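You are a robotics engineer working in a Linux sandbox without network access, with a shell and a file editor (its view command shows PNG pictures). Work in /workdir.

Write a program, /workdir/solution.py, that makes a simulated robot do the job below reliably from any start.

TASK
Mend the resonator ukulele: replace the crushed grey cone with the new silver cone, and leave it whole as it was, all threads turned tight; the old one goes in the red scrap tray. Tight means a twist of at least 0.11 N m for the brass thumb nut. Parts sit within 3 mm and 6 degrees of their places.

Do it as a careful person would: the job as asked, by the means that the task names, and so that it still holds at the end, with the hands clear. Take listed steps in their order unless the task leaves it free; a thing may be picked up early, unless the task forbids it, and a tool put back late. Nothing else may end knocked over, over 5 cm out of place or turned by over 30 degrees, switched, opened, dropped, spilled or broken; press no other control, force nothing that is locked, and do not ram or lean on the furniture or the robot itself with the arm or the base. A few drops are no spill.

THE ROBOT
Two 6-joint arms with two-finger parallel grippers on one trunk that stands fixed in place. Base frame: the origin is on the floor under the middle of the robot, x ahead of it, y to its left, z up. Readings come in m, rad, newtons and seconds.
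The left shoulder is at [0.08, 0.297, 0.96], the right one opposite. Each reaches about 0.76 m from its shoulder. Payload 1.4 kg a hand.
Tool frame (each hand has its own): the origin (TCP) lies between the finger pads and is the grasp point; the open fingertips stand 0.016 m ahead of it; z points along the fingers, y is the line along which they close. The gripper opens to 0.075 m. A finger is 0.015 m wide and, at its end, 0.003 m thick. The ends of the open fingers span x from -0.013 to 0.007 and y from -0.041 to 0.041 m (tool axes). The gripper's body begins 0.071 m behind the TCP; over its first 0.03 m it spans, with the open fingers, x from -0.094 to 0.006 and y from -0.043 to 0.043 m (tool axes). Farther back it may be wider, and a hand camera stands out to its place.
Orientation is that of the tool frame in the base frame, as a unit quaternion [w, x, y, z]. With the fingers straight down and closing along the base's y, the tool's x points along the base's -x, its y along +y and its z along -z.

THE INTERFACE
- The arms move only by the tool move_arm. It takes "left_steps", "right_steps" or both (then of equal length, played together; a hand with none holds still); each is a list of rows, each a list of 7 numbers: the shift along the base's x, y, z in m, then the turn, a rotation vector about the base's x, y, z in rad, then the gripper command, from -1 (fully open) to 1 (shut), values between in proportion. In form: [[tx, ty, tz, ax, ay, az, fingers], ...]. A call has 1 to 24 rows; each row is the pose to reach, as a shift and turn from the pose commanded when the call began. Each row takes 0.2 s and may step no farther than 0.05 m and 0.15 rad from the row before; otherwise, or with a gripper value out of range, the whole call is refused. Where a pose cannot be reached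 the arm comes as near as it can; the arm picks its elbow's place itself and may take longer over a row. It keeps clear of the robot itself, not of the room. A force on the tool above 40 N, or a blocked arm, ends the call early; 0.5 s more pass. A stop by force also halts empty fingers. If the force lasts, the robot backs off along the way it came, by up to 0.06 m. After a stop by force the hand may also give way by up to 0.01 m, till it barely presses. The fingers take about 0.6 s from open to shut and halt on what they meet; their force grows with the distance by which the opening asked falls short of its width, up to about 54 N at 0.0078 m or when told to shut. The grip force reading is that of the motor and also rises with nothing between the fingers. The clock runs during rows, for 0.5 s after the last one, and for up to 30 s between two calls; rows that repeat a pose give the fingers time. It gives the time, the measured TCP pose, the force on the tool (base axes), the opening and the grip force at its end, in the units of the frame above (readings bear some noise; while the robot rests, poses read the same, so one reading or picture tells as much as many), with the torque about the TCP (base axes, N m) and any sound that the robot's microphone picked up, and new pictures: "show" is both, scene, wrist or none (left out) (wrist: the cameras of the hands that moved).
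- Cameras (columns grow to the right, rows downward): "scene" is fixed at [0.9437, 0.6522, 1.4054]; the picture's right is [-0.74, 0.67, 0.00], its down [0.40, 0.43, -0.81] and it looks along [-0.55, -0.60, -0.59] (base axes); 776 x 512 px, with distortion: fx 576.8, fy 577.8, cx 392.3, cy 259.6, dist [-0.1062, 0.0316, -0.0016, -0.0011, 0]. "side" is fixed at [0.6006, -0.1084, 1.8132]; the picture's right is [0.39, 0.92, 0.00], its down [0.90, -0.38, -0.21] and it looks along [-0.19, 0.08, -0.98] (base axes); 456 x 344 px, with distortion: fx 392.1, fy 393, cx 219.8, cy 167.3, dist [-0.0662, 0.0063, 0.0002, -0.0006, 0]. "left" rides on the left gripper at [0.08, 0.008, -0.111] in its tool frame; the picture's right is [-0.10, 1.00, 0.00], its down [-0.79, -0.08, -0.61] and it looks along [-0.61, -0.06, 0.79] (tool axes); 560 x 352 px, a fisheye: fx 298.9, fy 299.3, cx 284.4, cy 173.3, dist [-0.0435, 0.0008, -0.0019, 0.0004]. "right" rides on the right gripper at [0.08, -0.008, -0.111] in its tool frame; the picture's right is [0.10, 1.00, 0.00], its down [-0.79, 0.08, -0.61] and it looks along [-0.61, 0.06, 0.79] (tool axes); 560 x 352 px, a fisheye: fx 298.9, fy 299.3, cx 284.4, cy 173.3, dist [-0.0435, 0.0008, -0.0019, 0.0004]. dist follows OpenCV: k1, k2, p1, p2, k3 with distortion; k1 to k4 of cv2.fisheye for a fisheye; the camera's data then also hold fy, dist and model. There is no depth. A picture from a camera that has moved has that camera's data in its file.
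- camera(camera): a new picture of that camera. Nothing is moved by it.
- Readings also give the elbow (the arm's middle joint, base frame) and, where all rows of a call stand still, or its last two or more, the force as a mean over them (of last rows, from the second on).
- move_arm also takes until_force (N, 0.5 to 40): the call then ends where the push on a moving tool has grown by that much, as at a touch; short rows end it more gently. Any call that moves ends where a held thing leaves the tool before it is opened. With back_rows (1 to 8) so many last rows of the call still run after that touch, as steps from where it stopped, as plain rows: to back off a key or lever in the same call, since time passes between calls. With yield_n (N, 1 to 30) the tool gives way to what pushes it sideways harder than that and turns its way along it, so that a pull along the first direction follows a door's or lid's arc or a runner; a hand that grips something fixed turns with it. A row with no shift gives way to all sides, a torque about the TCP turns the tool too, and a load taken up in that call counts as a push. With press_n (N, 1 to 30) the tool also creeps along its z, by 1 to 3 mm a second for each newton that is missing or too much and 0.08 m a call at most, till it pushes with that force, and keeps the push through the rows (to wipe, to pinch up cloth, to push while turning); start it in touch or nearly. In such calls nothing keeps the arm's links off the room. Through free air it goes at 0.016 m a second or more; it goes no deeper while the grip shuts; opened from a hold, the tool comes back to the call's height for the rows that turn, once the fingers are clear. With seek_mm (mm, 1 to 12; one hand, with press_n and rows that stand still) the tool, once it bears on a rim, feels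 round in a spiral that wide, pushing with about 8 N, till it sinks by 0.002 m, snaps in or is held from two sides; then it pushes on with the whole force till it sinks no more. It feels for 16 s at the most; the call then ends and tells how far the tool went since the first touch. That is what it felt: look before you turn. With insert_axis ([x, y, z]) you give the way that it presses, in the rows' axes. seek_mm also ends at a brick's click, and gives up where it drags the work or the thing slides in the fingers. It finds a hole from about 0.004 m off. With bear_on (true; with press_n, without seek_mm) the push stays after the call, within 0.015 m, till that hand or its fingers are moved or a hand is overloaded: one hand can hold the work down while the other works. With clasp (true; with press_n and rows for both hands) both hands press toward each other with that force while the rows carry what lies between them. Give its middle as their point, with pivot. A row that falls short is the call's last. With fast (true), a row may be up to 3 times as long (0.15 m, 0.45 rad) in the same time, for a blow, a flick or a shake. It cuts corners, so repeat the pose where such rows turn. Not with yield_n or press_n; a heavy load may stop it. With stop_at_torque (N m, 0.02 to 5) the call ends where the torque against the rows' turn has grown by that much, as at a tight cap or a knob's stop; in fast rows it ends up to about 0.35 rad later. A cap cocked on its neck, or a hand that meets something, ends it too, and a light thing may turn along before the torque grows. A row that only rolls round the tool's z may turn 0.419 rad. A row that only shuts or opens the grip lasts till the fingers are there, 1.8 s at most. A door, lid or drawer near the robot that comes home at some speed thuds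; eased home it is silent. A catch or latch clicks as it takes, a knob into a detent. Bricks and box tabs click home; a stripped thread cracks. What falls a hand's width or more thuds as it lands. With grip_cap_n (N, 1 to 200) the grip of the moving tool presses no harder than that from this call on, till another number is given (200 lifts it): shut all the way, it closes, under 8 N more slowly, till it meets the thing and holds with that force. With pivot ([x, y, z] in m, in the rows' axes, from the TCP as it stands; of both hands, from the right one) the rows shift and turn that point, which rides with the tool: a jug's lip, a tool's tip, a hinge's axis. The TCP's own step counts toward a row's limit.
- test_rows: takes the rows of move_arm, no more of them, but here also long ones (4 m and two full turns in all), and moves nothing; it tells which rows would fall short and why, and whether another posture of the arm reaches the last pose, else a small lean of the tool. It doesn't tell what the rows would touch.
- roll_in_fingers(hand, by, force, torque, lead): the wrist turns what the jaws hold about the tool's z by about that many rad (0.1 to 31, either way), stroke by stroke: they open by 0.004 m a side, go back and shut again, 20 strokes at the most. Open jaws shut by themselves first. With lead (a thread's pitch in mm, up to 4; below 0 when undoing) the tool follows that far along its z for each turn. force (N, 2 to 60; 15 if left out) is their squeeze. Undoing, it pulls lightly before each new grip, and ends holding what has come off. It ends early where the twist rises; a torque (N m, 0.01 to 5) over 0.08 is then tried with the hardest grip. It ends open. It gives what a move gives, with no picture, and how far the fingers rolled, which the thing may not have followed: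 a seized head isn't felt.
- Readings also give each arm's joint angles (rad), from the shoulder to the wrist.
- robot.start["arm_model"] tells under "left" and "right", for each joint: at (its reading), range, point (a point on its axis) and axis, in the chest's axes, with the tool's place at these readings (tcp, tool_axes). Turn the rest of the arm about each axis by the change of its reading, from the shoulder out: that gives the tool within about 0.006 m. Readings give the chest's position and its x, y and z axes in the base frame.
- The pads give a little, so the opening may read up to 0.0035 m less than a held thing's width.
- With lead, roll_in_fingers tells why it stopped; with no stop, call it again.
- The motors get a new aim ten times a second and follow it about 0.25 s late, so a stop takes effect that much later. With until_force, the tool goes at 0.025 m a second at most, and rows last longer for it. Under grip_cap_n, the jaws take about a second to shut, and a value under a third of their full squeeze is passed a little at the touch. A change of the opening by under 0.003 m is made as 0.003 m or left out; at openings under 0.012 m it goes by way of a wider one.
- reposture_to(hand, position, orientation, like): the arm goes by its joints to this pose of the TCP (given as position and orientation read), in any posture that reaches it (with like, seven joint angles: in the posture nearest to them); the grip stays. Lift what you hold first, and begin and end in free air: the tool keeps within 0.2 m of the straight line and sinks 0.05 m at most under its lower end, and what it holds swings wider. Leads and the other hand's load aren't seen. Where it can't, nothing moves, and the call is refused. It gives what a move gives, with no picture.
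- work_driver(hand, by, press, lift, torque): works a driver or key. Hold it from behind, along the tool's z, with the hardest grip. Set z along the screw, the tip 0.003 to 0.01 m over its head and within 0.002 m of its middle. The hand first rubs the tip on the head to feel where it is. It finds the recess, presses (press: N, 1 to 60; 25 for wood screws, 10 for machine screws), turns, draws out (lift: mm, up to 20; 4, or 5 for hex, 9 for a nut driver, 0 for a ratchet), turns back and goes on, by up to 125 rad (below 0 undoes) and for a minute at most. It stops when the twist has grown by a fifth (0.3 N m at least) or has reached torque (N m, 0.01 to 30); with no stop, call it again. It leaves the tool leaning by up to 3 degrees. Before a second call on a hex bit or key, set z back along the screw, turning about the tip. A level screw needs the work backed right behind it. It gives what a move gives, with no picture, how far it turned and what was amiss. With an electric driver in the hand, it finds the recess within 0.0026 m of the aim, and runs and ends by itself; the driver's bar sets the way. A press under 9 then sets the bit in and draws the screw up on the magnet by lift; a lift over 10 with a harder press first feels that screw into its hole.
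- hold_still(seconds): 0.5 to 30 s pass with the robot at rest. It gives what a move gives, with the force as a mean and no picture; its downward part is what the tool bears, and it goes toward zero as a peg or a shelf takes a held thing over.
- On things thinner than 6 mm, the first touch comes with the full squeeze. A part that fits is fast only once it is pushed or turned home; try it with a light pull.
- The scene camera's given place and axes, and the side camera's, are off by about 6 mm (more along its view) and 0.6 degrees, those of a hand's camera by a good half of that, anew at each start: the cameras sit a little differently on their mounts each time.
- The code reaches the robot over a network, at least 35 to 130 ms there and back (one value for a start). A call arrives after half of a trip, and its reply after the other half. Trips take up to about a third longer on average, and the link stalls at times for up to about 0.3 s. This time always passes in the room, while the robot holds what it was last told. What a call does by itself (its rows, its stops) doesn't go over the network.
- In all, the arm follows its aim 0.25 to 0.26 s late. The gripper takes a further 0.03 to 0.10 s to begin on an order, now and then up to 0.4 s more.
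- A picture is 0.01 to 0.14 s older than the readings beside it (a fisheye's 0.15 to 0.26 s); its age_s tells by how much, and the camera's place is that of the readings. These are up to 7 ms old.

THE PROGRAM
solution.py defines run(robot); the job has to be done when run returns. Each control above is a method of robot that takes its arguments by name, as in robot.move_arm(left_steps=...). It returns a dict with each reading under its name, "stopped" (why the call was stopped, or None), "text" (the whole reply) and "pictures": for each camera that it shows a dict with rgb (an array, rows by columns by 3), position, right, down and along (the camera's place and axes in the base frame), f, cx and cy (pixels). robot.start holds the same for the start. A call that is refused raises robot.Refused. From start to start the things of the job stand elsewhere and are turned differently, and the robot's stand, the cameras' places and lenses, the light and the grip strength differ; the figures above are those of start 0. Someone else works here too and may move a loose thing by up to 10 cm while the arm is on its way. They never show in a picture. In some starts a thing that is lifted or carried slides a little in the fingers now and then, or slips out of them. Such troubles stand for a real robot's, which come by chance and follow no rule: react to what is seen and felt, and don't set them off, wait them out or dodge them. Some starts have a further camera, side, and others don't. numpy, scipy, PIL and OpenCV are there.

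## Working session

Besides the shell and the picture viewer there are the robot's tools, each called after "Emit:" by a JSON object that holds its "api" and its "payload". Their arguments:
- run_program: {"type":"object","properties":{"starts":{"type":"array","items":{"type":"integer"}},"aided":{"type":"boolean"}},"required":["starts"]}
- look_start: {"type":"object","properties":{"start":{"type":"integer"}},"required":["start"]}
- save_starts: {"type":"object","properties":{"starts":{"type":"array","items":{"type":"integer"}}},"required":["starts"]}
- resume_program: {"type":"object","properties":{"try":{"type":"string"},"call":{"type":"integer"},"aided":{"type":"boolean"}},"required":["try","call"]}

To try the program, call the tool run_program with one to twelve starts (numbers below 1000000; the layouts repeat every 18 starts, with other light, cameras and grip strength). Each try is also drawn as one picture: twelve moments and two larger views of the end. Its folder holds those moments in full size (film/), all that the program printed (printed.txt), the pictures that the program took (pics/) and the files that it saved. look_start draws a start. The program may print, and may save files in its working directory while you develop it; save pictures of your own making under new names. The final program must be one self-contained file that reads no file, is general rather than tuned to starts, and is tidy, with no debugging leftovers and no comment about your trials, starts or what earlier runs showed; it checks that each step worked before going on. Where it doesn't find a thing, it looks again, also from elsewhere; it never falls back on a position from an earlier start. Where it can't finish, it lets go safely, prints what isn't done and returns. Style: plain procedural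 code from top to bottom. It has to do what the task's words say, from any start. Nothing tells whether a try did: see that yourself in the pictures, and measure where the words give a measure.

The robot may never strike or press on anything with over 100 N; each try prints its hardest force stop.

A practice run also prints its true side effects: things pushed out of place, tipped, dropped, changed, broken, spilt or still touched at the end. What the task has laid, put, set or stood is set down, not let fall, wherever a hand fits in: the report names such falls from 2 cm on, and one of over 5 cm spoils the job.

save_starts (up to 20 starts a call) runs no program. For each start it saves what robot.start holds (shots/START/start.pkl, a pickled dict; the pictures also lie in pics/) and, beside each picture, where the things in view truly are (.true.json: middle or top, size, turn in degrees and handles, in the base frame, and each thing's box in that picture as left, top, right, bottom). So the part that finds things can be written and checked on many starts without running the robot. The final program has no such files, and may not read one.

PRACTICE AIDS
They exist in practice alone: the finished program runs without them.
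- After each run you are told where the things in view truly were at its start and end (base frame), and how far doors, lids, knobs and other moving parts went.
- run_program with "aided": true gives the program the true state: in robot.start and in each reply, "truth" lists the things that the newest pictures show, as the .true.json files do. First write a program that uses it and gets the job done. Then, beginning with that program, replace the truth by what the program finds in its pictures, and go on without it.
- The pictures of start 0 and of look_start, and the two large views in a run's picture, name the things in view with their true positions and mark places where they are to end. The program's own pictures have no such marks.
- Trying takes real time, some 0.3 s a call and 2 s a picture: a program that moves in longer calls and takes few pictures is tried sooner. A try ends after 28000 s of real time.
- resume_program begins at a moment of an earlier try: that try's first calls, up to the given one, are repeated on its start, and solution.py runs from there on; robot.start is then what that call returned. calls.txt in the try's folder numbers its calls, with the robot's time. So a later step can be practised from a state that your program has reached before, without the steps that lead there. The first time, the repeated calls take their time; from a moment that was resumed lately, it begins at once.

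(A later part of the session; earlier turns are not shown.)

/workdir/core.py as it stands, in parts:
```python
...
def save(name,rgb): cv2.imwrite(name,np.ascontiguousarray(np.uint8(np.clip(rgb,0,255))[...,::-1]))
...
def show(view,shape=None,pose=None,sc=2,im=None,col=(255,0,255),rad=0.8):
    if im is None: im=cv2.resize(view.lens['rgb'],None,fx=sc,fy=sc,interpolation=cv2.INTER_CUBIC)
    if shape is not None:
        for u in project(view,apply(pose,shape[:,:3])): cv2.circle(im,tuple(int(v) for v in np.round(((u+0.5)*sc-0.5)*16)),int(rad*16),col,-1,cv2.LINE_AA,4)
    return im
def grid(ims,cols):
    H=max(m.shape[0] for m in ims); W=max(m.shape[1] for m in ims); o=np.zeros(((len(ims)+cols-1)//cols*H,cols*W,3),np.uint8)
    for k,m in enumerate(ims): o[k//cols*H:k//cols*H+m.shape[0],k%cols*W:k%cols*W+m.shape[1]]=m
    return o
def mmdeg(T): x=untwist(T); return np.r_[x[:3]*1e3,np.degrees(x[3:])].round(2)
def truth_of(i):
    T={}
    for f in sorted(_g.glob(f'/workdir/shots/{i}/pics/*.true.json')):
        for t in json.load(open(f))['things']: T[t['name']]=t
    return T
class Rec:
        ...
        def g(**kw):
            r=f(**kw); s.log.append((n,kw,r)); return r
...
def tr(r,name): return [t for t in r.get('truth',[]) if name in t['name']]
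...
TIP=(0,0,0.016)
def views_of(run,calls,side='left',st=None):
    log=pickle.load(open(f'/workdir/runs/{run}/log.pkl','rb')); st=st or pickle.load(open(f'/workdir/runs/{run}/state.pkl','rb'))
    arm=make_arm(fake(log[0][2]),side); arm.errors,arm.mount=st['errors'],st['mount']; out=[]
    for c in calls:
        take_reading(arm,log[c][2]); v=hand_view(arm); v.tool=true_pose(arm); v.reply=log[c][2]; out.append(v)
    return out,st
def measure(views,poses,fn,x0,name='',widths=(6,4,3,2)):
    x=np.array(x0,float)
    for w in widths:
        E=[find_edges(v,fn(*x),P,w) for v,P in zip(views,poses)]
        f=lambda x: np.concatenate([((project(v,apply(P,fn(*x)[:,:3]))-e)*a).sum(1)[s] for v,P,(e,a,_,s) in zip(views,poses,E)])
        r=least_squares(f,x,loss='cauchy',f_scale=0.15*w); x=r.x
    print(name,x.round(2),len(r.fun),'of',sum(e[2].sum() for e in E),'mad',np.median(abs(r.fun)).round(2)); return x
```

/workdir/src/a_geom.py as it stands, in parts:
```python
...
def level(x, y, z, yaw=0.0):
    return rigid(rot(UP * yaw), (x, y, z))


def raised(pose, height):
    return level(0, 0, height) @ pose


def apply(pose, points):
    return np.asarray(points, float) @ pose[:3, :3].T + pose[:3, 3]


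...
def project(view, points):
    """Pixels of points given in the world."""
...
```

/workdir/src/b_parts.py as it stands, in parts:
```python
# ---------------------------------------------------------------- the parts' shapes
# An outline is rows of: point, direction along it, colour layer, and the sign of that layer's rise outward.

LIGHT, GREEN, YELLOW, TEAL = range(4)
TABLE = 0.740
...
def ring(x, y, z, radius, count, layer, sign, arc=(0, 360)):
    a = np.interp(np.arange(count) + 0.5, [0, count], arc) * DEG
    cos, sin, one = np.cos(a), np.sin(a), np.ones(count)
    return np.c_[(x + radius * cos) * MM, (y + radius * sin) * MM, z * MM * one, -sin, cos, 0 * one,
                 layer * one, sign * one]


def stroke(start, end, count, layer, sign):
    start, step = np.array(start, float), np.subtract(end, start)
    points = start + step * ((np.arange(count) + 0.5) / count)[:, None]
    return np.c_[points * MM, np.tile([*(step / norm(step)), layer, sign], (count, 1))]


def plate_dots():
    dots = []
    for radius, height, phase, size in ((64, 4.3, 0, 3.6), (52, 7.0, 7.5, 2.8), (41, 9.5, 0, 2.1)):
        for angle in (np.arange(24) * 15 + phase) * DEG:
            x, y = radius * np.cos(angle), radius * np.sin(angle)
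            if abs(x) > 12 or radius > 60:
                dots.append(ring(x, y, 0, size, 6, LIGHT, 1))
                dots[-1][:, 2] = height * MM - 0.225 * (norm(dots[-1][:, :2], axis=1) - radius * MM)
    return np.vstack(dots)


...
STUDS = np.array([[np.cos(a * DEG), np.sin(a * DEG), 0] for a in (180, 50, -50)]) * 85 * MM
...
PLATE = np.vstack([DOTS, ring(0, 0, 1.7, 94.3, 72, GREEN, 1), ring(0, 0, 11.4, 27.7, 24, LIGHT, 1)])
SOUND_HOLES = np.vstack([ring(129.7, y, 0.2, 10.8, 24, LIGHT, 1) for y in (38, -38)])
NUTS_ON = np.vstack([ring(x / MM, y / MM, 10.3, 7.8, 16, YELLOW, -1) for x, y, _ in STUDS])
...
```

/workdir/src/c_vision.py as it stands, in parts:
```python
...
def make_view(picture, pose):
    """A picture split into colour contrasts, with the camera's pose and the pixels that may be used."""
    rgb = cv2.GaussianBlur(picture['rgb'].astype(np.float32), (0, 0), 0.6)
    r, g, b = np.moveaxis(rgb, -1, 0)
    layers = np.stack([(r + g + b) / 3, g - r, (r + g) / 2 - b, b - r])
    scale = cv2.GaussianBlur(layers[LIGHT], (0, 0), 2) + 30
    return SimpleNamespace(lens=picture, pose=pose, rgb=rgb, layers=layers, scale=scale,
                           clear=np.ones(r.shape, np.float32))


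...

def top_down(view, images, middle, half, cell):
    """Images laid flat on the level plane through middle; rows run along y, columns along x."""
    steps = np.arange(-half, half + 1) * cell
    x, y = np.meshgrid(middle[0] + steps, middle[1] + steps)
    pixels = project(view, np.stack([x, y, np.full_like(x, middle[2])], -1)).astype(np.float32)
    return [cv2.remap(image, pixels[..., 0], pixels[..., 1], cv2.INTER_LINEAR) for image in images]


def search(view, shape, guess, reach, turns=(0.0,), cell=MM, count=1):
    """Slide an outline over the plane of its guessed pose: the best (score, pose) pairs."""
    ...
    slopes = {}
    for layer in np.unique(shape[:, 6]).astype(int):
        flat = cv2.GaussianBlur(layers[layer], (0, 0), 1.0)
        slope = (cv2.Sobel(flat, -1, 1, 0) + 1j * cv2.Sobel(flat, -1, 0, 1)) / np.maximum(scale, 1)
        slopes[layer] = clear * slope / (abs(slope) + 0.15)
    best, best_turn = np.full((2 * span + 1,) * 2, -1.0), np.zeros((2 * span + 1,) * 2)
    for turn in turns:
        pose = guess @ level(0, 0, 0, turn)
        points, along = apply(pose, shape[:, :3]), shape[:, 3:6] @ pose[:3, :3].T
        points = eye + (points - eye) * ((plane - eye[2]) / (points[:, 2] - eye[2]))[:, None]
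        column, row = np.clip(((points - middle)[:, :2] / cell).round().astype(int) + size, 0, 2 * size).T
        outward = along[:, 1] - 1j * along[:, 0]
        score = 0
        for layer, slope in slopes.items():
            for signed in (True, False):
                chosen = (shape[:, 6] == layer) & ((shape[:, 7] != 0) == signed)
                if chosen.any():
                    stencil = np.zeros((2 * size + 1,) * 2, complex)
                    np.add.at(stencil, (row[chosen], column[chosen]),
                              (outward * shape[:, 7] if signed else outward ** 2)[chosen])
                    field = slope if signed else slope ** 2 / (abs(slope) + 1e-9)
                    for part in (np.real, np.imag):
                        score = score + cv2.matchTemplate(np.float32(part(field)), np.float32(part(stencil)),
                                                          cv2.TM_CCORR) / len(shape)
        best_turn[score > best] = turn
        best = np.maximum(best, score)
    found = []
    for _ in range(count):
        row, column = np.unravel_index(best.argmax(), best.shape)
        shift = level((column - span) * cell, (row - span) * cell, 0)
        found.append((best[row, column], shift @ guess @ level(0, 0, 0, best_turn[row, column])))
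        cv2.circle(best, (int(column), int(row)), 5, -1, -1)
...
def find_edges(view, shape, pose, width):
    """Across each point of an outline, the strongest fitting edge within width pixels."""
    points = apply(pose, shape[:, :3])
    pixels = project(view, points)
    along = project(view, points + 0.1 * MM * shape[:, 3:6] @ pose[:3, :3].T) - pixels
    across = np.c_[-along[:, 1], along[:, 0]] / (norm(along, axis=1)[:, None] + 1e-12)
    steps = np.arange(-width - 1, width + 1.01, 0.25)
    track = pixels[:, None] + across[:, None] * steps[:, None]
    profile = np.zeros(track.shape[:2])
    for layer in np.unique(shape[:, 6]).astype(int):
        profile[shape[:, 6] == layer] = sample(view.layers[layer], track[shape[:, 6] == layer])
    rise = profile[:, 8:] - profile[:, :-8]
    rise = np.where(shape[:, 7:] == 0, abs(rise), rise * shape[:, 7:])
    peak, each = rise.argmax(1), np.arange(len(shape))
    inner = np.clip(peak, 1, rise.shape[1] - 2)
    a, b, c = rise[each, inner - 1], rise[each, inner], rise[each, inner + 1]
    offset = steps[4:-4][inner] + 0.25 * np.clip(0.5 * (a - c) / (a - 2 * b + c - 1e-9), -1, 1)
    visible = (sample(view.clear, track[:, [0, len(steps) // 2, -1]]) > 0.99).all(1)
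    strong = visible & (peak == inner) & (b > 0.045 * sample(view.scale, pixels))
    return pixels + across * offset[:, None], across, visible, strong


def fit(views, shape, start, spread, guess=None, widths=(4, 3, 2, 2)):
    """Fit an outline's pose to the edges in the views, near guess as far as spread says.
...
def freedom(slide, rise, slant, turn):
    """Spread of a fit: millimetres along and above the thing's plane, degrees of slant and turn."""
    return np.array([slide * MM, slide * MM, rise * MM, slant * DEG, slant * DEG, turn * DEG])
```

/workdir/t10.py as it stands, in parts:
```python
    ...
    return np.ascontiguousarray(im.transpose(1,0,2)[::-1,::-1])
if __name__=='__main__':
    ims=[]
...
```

View /workdir/v/a.png

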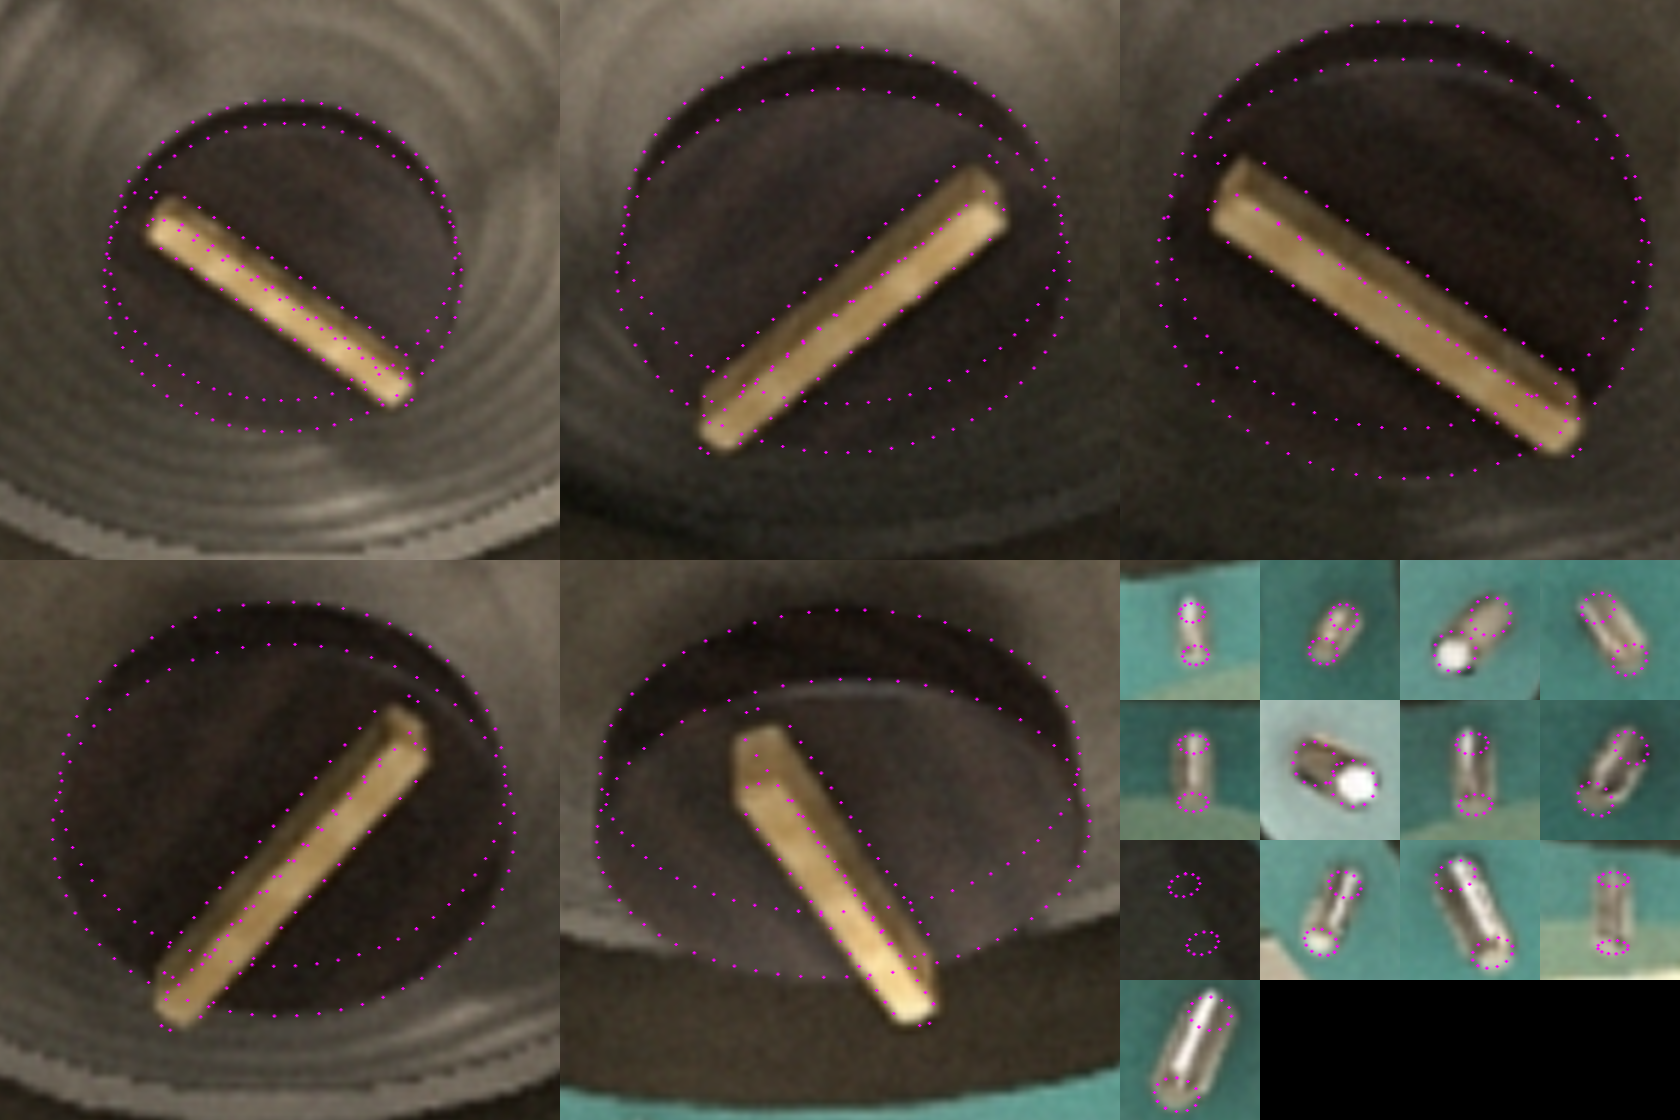

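View /workdir/v/b.png

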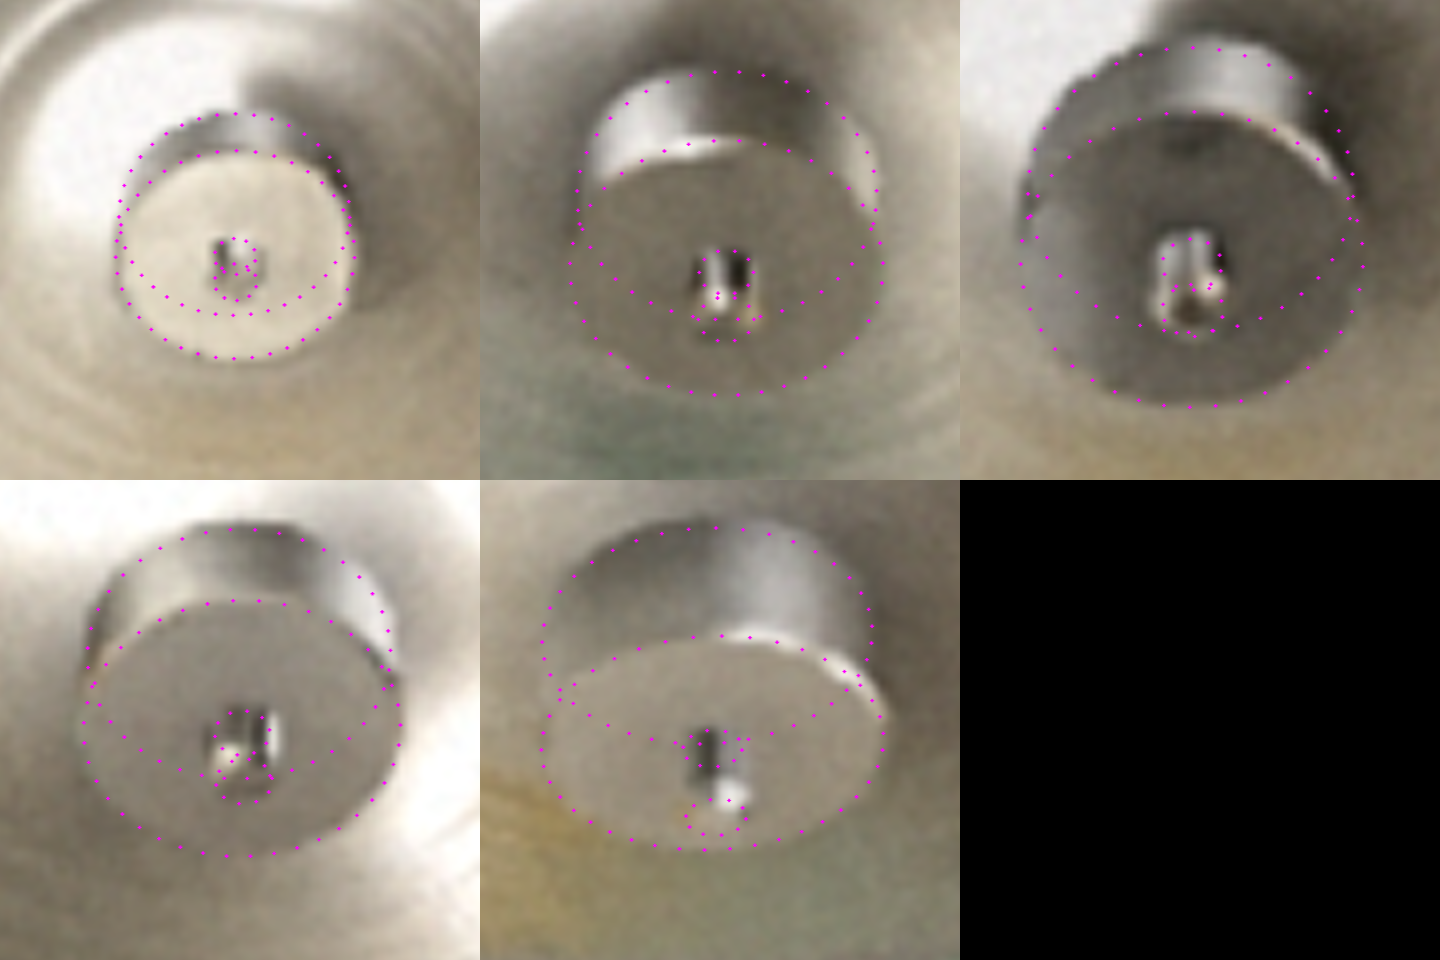

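```bash
cd /workdir
cat > t14.py <<'EOF'
from core import *
Lb,Rb=np.array([0.06,0.3]),np.array([0.06,-0.3])
for i in range(18):
    T=truth_of(i); g=lambda n: np.array(T[n]['centre'][:2]) if n in T else np.full(2,np.nan)
    w,t,c=g('silver cover plate'),g('red scrap tray'),g('new silver cone'); yaw=T['silver cover plate']['yaw']
    az=np.degrees(np.arctan2(*(w-Lb)[::-1]))
    print(i,'well',w,'L %.3f R %.3f'%(norm(w-Lb),norm(w-Rb)),'strap rel %4.0f'%(yaw+90-az),'| tray',t,'L %.3f R %.3f'%(norm(t-Lb),norm(t-Rb)),'| cone',c,'L %.3f'%norm(c-Lb))
V,st=views_of('010_start10',range(94,100))
Ps=[]
for v in V[:5]:
    (sc,g),=search(v,DOTS,level(*(v.tool[:2,3]),(v.reply['truth'] and tr(v.reply,'cover')[0]['foot_top_z'][0]),-101*DEG),0.02,np.arange(-6,7,3)*DEG)
    P,sh,n=fit([v],PLATE,g,freedom(5,5,3,5)); Ps.append(P); print(sc,sh,n,mmdeg(inv(v.tool)@P))
for k in range(3):
    try: measure(V[:5],Ps,lambda x,y,r: ring(x,y,1.5,r,16,GREEN,-1),[*STUDS[k,:2]/MM,3],'hole',(3,2,2)); measure(V[:5],Ps,lambda x,y,r: ring(x,y,1.5,r,16,LIGHT,1),[*STUDS[k,:2]/MM,3],'hole',(3,2,2))
    except Exception as e: print(e)
EOF
python3 t14.py
```

```text
0 well [0.51  0.203] L 0.460 R 0.675 strap rel   10 | tray [ 0.479 -0.241] L 0.684 R 0.423 | cone [0.528 0.403] L 0.479
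1 well [0.468 0.236] L 0.413 R 0.674 strap rel   35 | tray [ 0.603 -0.118] L 0.685 R 0.573 | cone [0.229 0.313] L 0.169
2 well [0.374 0.106] L 0.369 R 0.513 strap rel   30 | tray [ 0.323 -0.22 ] L 0.583 R 0.275 | cone [0.311 0.325] L 0.252
3 well [0.45  0.145] L 0.420 R 0.592 strap rel   31 | tray [ 0.32  -0.267] L 0.624 R 0.262 | cone [0.311 0.375] L 0.262
4 well [0.456 0.149] L 0.424 R 0.599 strap rel   13 | tray [ 0.424 -0.226] L 0.640 R 0.371 | cone [0.49  0.363] L 0.435
5 well [0.499 0.131] L 0.470 R 0.615 strap rel   -9 | tray [ 0.44  -0.285] L 0.698 R 0.380 | cone [0.49  0.363] L 0.435
6 well [0.403 0.098] L 0.398 R 0.525 strap rel   60 | tray [ 0.629 -0.155] L 0.729 R 0.587 | cone [0.267 0.285] L 0.208
7 well [0.556 0.149] L 0.518 R 0.669 strap rel   18 | tray [ 0.416 -0.256] L 0.660 R 0.359 | cone [0.463 0.346] L 0.406
8 well [0.477 0.179] L 0.434 R 0.635 strap rel  -20 | tray [ 0.278 -0.208] L 0.553 R 0.237 | cone [0.34  0.413] L 0.302
9 well [0.46  0.134] L 0.433 R 0.590 strap rel   59 | tray [ 0.423 -0.211] L 0.627 R 0.374 | cone [0.423 0.374] L 0.370
10 well [0.356 0.138] L 0.337 R 0.529 strap rel   45 | tray [ 0.345 -0.202] L 0.577 R 0.301 | cone [0.325 0.389] L 0.280
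11 well [0.457 0.143] L 0.427 R 0.595 strap rel    5 | tray [ 0.345 -0.211] L 0.585 R 0.299 | cone [0.39  0.363] L 0.336
12 well [0.429 0.143] L 0.401 R 0.577 strap rel   58 | tray [ 0.593 -0.19 ] L 0.724 R 0.544 | cone [0.238 0.243] L 0.187
13 well [0.462 0.083] L 0.457 R 0.555 strap rel   64 | tray [nan nan] L nan R nan | cone [0.324 0.266] L 0.266
14 well [0.48  0.165] L 0.441 R 0.627 strap rel   17 | tray [ 0.448 -0.288] L 0.704 R 0.388 | cone [0.49  0.363] L 0.435
15 well [0.428 0.134] L 0.404 R 0.569 strap rel   51 | tray [ 0.452 -0.235] L 0.663 R 0.397 | cone [0.49  0.363] L 0.435
16 well [0.533 0.121] L 0.506 R 0.633 strap rel   12 | tray [ 0.301 -0.193] L 0.549 R 0.264 | cone [0.256 0.408] L 0.224
17 well [0.371 0.139] L 0.350 R 0.538 strap rel   98 | tray [ 0.578 -0.113] L 0.662 R 0.551 | cone [0.231 0.32 ] L 0.172Traceback (most recent call last):
  File "/workdir/t14.py", line 8, in <module>
    V,st=views_of('010_start10',range(94,100))
         ~~~~~~~~^^^^^^^^^^^^^^^^^^^^^^^^^^^^^
  File "/workdir/core.py", line 73, in views_of
    take_reading(arm,log[c][2]); v=hand_view(arm); v.tool=true_pose(arm); v.reply=log[c][2]; out.append(v)
                                   ~~~~~~~~~^^^^^
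  File "/workdir/src/d_arm.py", line 107, in hand_view
    view = make_view(arm.reply['pictures'][arm.side], tool @ arm.mount)
                     ~~~~~~~~~~~~~~~~~~~~~^^^^^^^^^^
KeyError: 'left'
```

```bash
cd /workdir; sed -i 's/range(94,100)/[94,95,96,98,99]/' t14.py; python3 t14.py | tail -11; cat > t15.py <<'EOF'
from core import *
V,st=views_of('010_start10',range(100,105)); B=st['B']; Ps=pickle.load(open('v/Ps.pkl','rb'))
measure(V,Ps,lambda x,z,r: np.vstack([ring(x,0,z,r,24,TEAL,-1,(15,85)),ring(x,0,z,r,24,TEAL,-1,(-85,-15))]),[100,-1,70],'bout')
measure(V,Ps,lambda x,r,z: np.vstack([ring(x,0,z,r,24,TEAL,-1,(15,85)),ring(x,0,z,r,24,TEAL,-1,(-85,-15))]),[102,70,-1],'bout')
V,st=views_of('009_start10',[35,37,59,61,83,85,54,78]); ims=[]
for v in V:
    u=(project(v,apply(v.tool,[0,0,0.02]))).astype(int); ims.append(cv2.resize(v.lens['rgb'][u[1]-70:u[1]+30,u[0]-40:u[0]+40],None,fx=5,fy=5,interpolation=cv2.INTER_CUBIC))
save('v/a.png',grid(ims,4))
EOF
python3 t15.py
```

```text
0.6715953350067139 0.8986301369863013 328 [   5.94   -0.02   38.38  118.95 -119.56  -15.37]
0.6589651703834534 0.8876712328767123 324 [   5.89   -0.04   38.47  118.97 -119.6   -15.34]
0.6885218620300293 0.8849315068493151 323 [   5.84   -0.02   38.47  119.1  -119.64  -15.16]
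0.7126742005348206 0.9575596816976127 361 [  14.68    0.18   73.05  118.82 -119.69  -15.21]
0.6428495049476624 0.9641791044776119 323 [  32.81    0.6   141.83  118.74 -119.71  -15.28]
hole [-84.95  -0.15   2.58] 53 of 80 mad 0.17
hole [-85.17   0.07   2.85] 80 of 80 mad 0.14
hole [54.33 64.76  2.57] 26 of 26 mad 0.1
hole [54.76 65.58  2.75] 26 of 26 mad 0.16
hole [ 54.72 -64.98   2.92] 43 of 48 mad 0.2
hole [ 54.79 -64.92   2.99] 48 of 48 mad 0.13
bout [102.03  -1.18  71.06] 156 of 156 mad 0.19
bout [102.03  71.06  -1.18] 156 of 156 mad 0.19
```

View /workdir/v/a.png

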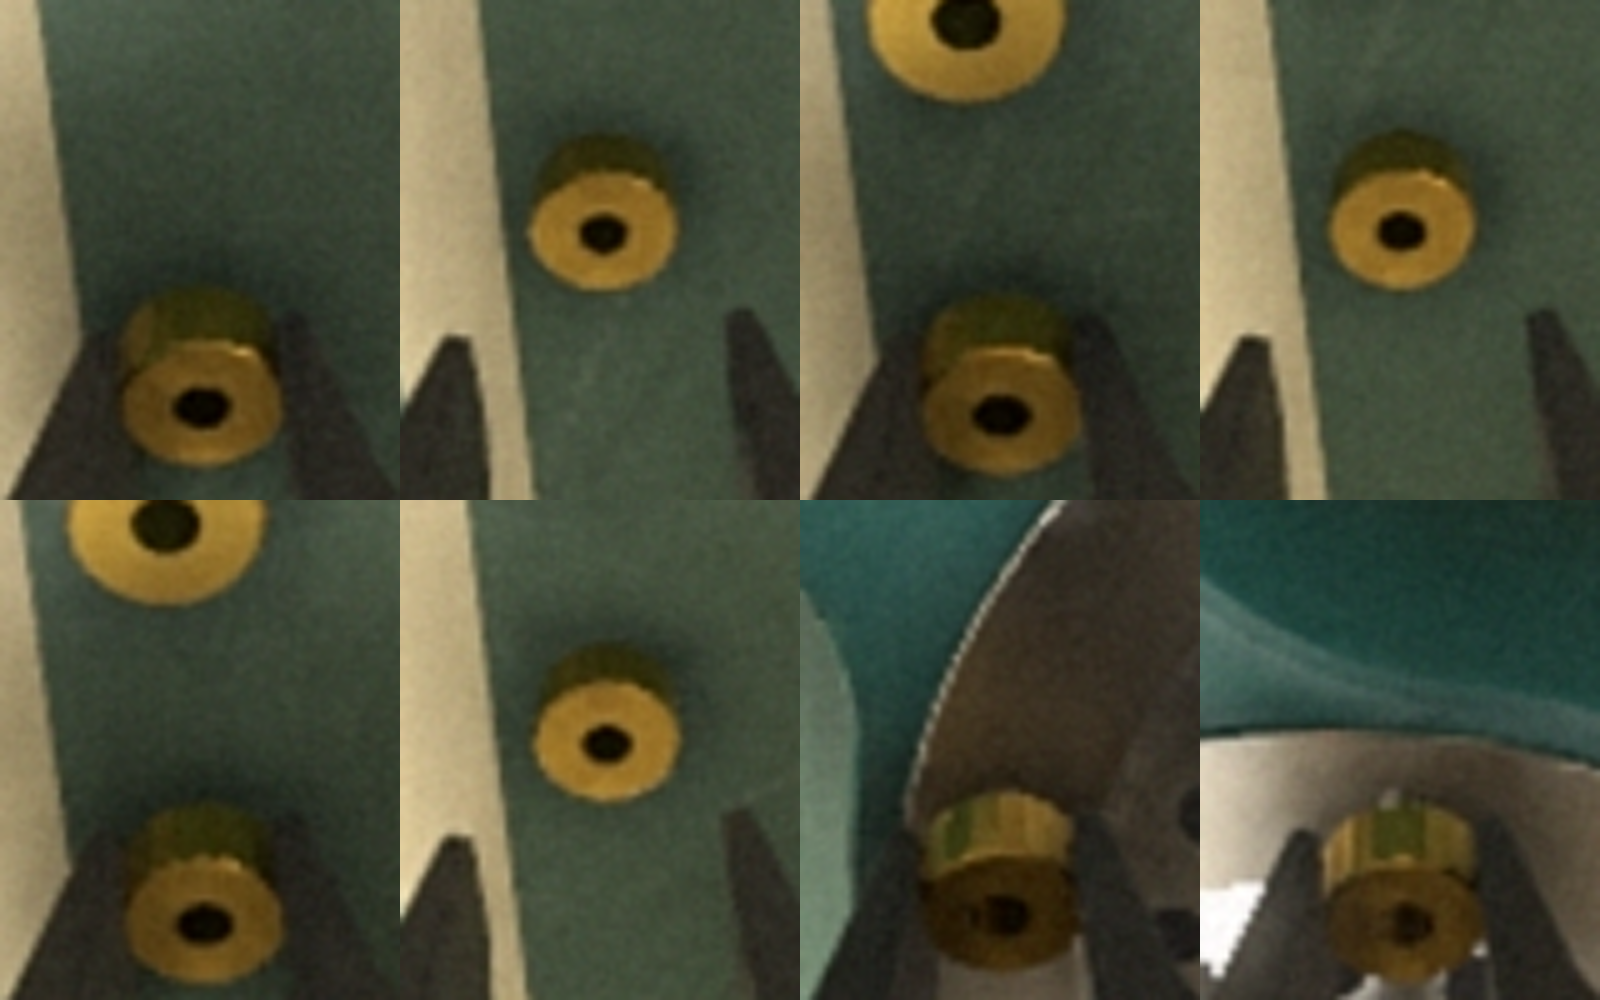

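```bash
cd /workdir; python3 - <<'EOF'
import re
s=open('src/b_parts.py').read()
s=s.replace("""# An outline is rows of: point, direction along it, colour layer, and the sign of that layer's rise outward.

LIGHT, GREEN, YELLOW, TEAL = range(4)""","""# An outline is rows of: point, direction along it, colour layer, the sign of that layer's rise outward,
# and from where the edge shows (1: from outside only, -1: from inside only, 0: from everywhere).

LIGHT, GREEN, YELLOW, TEAL, BRASS = range(5)""")
s=s.replace("layer * one, sign * one]","layer * one, sign * one, 0 * one]").replace("layer, sign], (count, 1))]","layer, sign, 0], (count, 1))]")
s=s.replace('''def plate_dots():''','''def prism(top, depth):
    """The silhouette of an upright wall that reaches depth millimetres down from the outline top."""
    return np.vstack([top + [0, 0, 0, 0, 0, 0, 0, 0, -1], top + [0, 0, -depth * MM, 0, 0, 0, 0, 0, 1]])


def box(x, y, z, spacing, layer, sign):
    corners = np.array([(x, -y, z), (x, y, z), (-x, y, z), (-x, -y, z), (x, -y, z)])
    return np.vstack([stroke(a, b, max(2, int(norm(b - a) / spacing)), layer, sign)
                      for a, b in zip(corners, corners[1:])])


def plate_dots():''')
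s=s[:s.index('SOUND_HOLES =')]+'''SOUND_HOLES = np.vstack([ring(130, y, 0.2, 11, 24, LIGHT, 1) for y in (38, -38)])
SIDES = prism(np.vstack([ring(0, 0, -1, 99.3, 48, TEAL, -1, (55, 305)), ring(102, 0, -1, 71.1, 12, TEAL, -1, (15, 95)),
                         ring(102, 0, -1, 71.1, 12, TEAL, -1, (-95, -15))]), 56)
BODY = np.vstack([SOUND_HOLES, SIDES[SIDES[:, 8] < 0], ring(0, 0, 0, 76.6, 96, TEAL, 1)])
COVERED_BODY = np.vstack([PLATE, SOUND_HOLES])
NUTS_ON = np.vstack([ring(x / MM, y / MM, 10.3, 7.8, 16, YELLOW, -1) for x, y, _ in STUDS])
WHOLE = np.vstack([COVERED_BODY, NUTS_ON])

# A loose part's frame is in the middle of its underside.
NUT = np.vstack([prism(ring(0, 0, 8.6, 7.9, 32, BRASS, -1), 8.2), ring(0, 0, 9, 2.8, 10, LIGHT, 1)])
BRIDGE = np.vstack([prism(ring(0, 0, 7.7, 22, 48, LIGHT, 1), 7.4), prism(box(2, 19, 16, 2, LIGHT, -1), 8)])
HUB = ring(0, 0, 31, 11.8, 32, LIGHT, 0)
CONE = np.vstack([ring(0, 0, 0.5, 75.4, 96, GREEN, 1), ring(0, 0, 0.5, 70, 48, LIGHT, 0), HUB])
'''
open('src/b_parts.py','w').write(s)
s=open('src/c_vision.py').read()
s=s.replace("(r + g) / 2 - b, b - r])","(r + g) / 2 - b, b - r, 120 * (r + g - 2 * b) / (r + g + 30)])")
s=s.replace('''def top_down(''','''def showing(view, shape, pose):
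    """Which points of an outline show from the side on which the camera is."""
    toward = apply(inv(pose), view.pose[:3, 3]) - shape[:, :3]
    return shape[:, 8] * (toward[:, 0] * shape[:, 4] - toward[:, 1] * shape[:, 3]) >= 0


def top_down(''')
s=s.replace('''        points, along = apply(pose, shape[:, :3]), shape[:, 3:6] @ pose[:3, :3].T
''','''        points, along = apply(pose, shape[:, :3]), shape[:, 3:6] @ pose[:3, :3].T
        shown = showing(view, shape, pose)
''')
s=s.replace("chosen = (shape[:, 6] == layer) &","chosen = shown & (shape[:, 6] == layer) &").replace("cv2.TM_CCORR) / len(shape)","cv2.TM_CCORR) / shown.sum()")
s=s.replace("> 0.99).all(1)\n","> 0.99).all(1) & showing(view, shape, pose)\n")
open('src/c_vision.py','w').write(s)
EOF
cat > t16.py <<'EOF'
from core import *
def cut(v,S,P,half=45,sc=5):
    im=show(v,S[showing(v,S,P)],P,sc,rad=1.2); u=(project(v,apply(P,S[:,:3].mean(0)))*sc).astype(int); h=half*sc
    im=np.pad(im,((h,h),(h,h),(0,0))); u=np.clip(u,0,[560*sc,352*sc]); return im[u[1]:u[1]+2*h,u[0]:u[0]+2*h]
if __name__=='__main__':
    V,st=views_of('009_start10',[35,37,59,61,83,85,54,78]); ims=[]
    for k,v in enumerate(V):
        g=level(*apply(v.tool,TIP)-UP*0.003) if k in (0,2,4,6,7) else level(*apply(v.tool,TIP)[:2],TABLE)
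        (sc,g),=search(v,NUT,g,0.01,cell=0.0005); P,sh,n=fit([v],NUT,g,freedom(3,0.7,1,0.01)); print(round(sc,2),round(sh,2),n,mmdeg(inv(v.tool)@P)[:3],P[2,3]); ims.append(cut(v,NUT,P,35))
    V,st=views_of('010_start10',range(100,105)); B=st['B']
    for v in V:
        Bv,sh,n=fit([v],BODY,B,freedom(3,2,0.5,1)); print('body',round(sh,2),n,mmdeg(inv(B)@Bv))
        (sc,g),=search(v,BRIDGE,raised(Bv,0.007),0.01,np.arange(-10,11,5)*DEG,cell=0.0007); P,sh,n=fit([v],BRIDGE,g,freedom(3,1,1,5)); print('   bridge',round(sc,2),round(sh,2),n,mmdeg(inv(Bv)@P)); ims.append(cut(v,BRIDGE,P,58,3))
    V,st=views_of('010_start10',range(105,110))
    for v in V:
        (sc,g),=search(v,CONE,level(0.318,0.393,TABLE),0.05); P,sh,n=fit([v],CONE,g,freedom(3,3,1,.01)); print('cone',round(sc,2),round(sh,2),n,mmdeg(P))
    save('v/a.png',grid(ims,5))
EOF
python3 t16.py
```

```text
Traceback (most recent call last):
  File "/workdir/t16.py", line 9, in <module>
    (sc,g),=search(v,NUT,g,0.01,cell=0.0005); P,sh,n=fit([v],NUT,g,freedom(3,0.7,1,0.01)); print(round(sc,2),round(sh,2),n,mmdeg(inv(v.tool)@P)[:3],P[2,3]); ims.append(cut(v,NUT,P,35))
                                                     ~~~^^^^^^^^^^^^^^^^^^^^^^^^^^^^^^^^^
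  File "/workdir/src/c_vision.py", line 121, in fit
    edges = [find_edges(view, shape, guess @ twist(x * spread), width) for view in views]
             ~~~~~~~~~~^^^^^^^^^^^^^^^^^^^^^^^^^^^^^^^^^^^^^^^^^^^^^^^
  File "/workdir/src/c_vision.py", line 97, in find_edges
    rise = np.where(shape[:, 7:] == 0, abs(rise), rise * shape[:, 7:])
                                                  ~~~~~^~~~~~~~~~~~~~
ValueError: operands could not be broadcast together with shapes (74,33) (74,2) 
```

View /workdir/v/a.png

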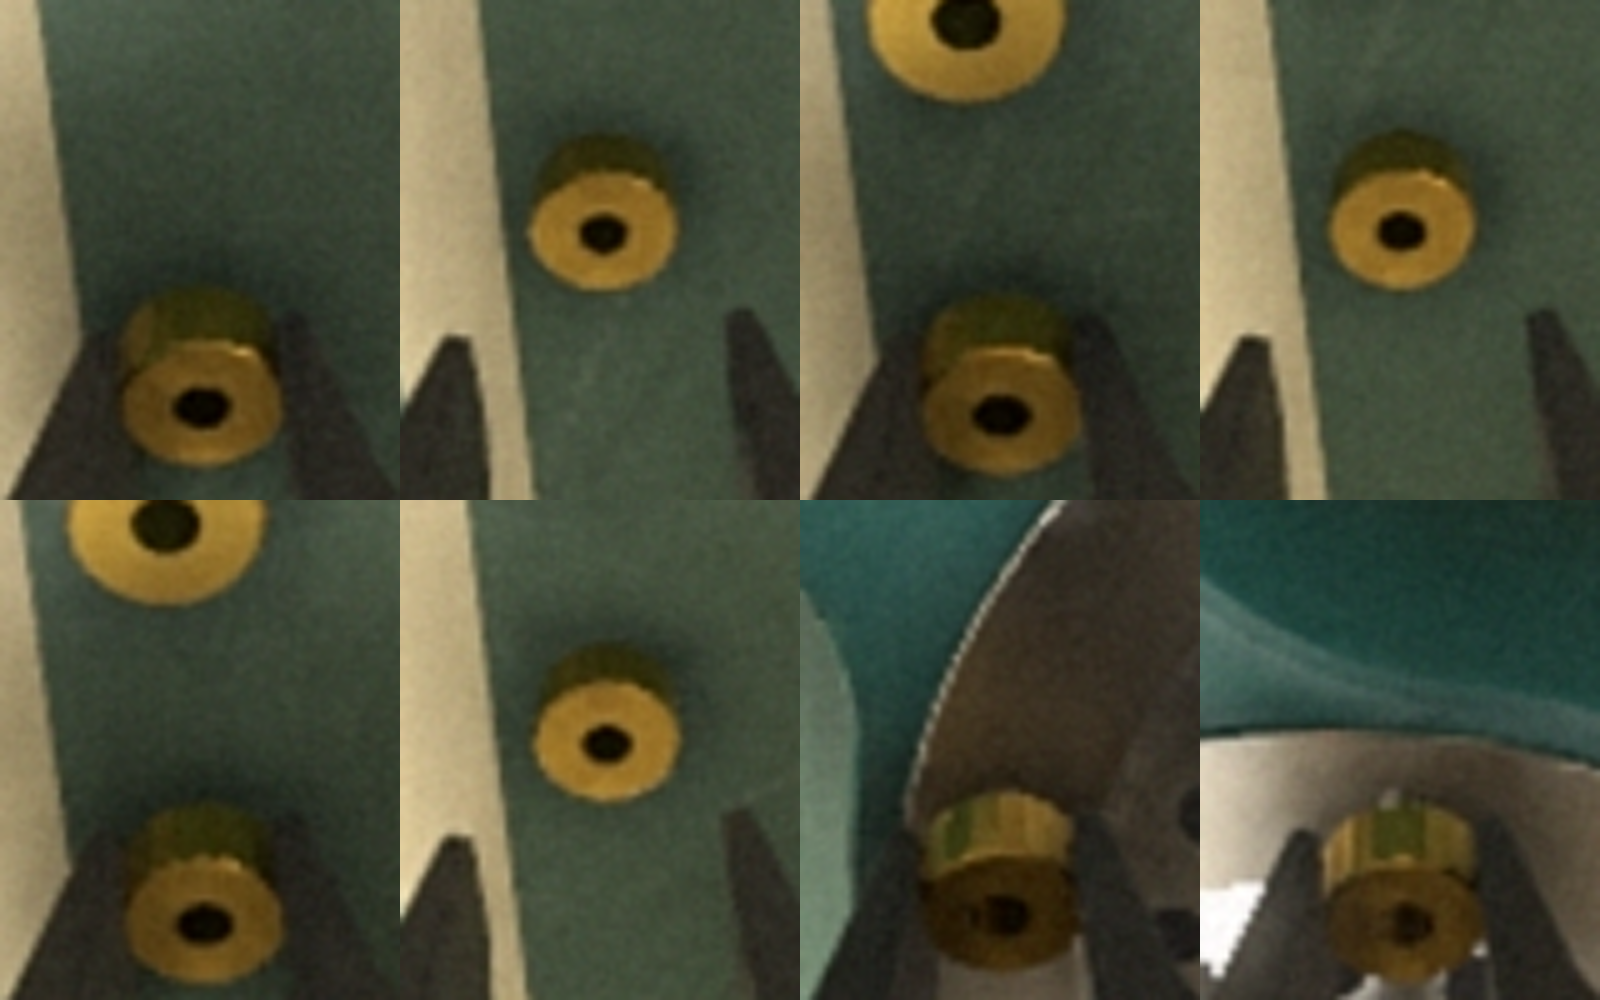

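```bash
cd /workdir; sed -i 's/shape\[:, 7:\]/shape[:, 7:8]/g' src/c_vision.py; python3 t16.py
```

```text
0.54 1.0 26 [ 1.77 -0.02 18.51] 0.742305008827255
0.86 0.79 33 [ 6.13  0.21 46.26] 0.7400898789626115
0.48 0.91 21 [ 0.87 -0.17 18.58] 0.7420401978400472
0.86 0.93 39 [ 6.03  0.08 47.03] 0.7402442045345554
0.47 0.87 20 [-0.3  -0.07 18.92] 0.7429175510905067
0.85 0.86 36 [ 4.11  0.46 47.65] 0.7403298696891093
0.42 0.5 12 [ 1.47  0.58 18.67] 0.8079319782182679
0.43 0.79 19 [-0.33  0.02 19.21] 0.8093048264369869
body 0.99 163 [ 0.97  0.52 -0.96 -0.06 -0.27 -0.08]
   bridge 0.77 0.79 71 [ 0.02  0.09  7.14 -0.   -0.68  0.21]
body 0.99 141 [ 1.07 -0.66 -1.2   0.27 -0.34 -0.09]
   bridge 0.75 0.63 57 [ 0.18 -0.36  6.46 -0.28  0.37 -0.19]
body 0.96 94 [ 0.45 -0.87 -0.76 -0.07 -0.22 -0.07]
   bridge 0.79 0.7 63 [ 0.39  0.27  6.04 -0.06 -0.07 -0.09]
body 1.0 134 [ 1.49 -1.33 -0.64  0.09 -0.26 -0.26]
   bridge 0.83 0.87 78 [-0.45  0.45  6.36  0.36  0.81 -0.23]
body 1.0 161 [ 1.36 -0.43 -0.34  0.03 -0.37  0.02]
   bridge 0.64 0.59 53 [ 0.24  0.17  6.78  0.65 -0.39 -0.09]
cone 0.46 0.89 114 [314.11 394.55 738.47   1.01   0.13  -0.  ]
cone 0.39 0.84 115 [314.23 393.83 737.93   0.4    0.34  -0.  ]
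cone 0.47 0.82 113 [313.48 394.45 738.85   0.93   0.37  -0.  ]
cone 0.43 0.88 121 [314.11 393.38 738.71   1.12   0.5   -0.  ]
cone 0.41 0.86 114 [314.32 393.89 738.89   0.93   0.16  -0.  ]
```

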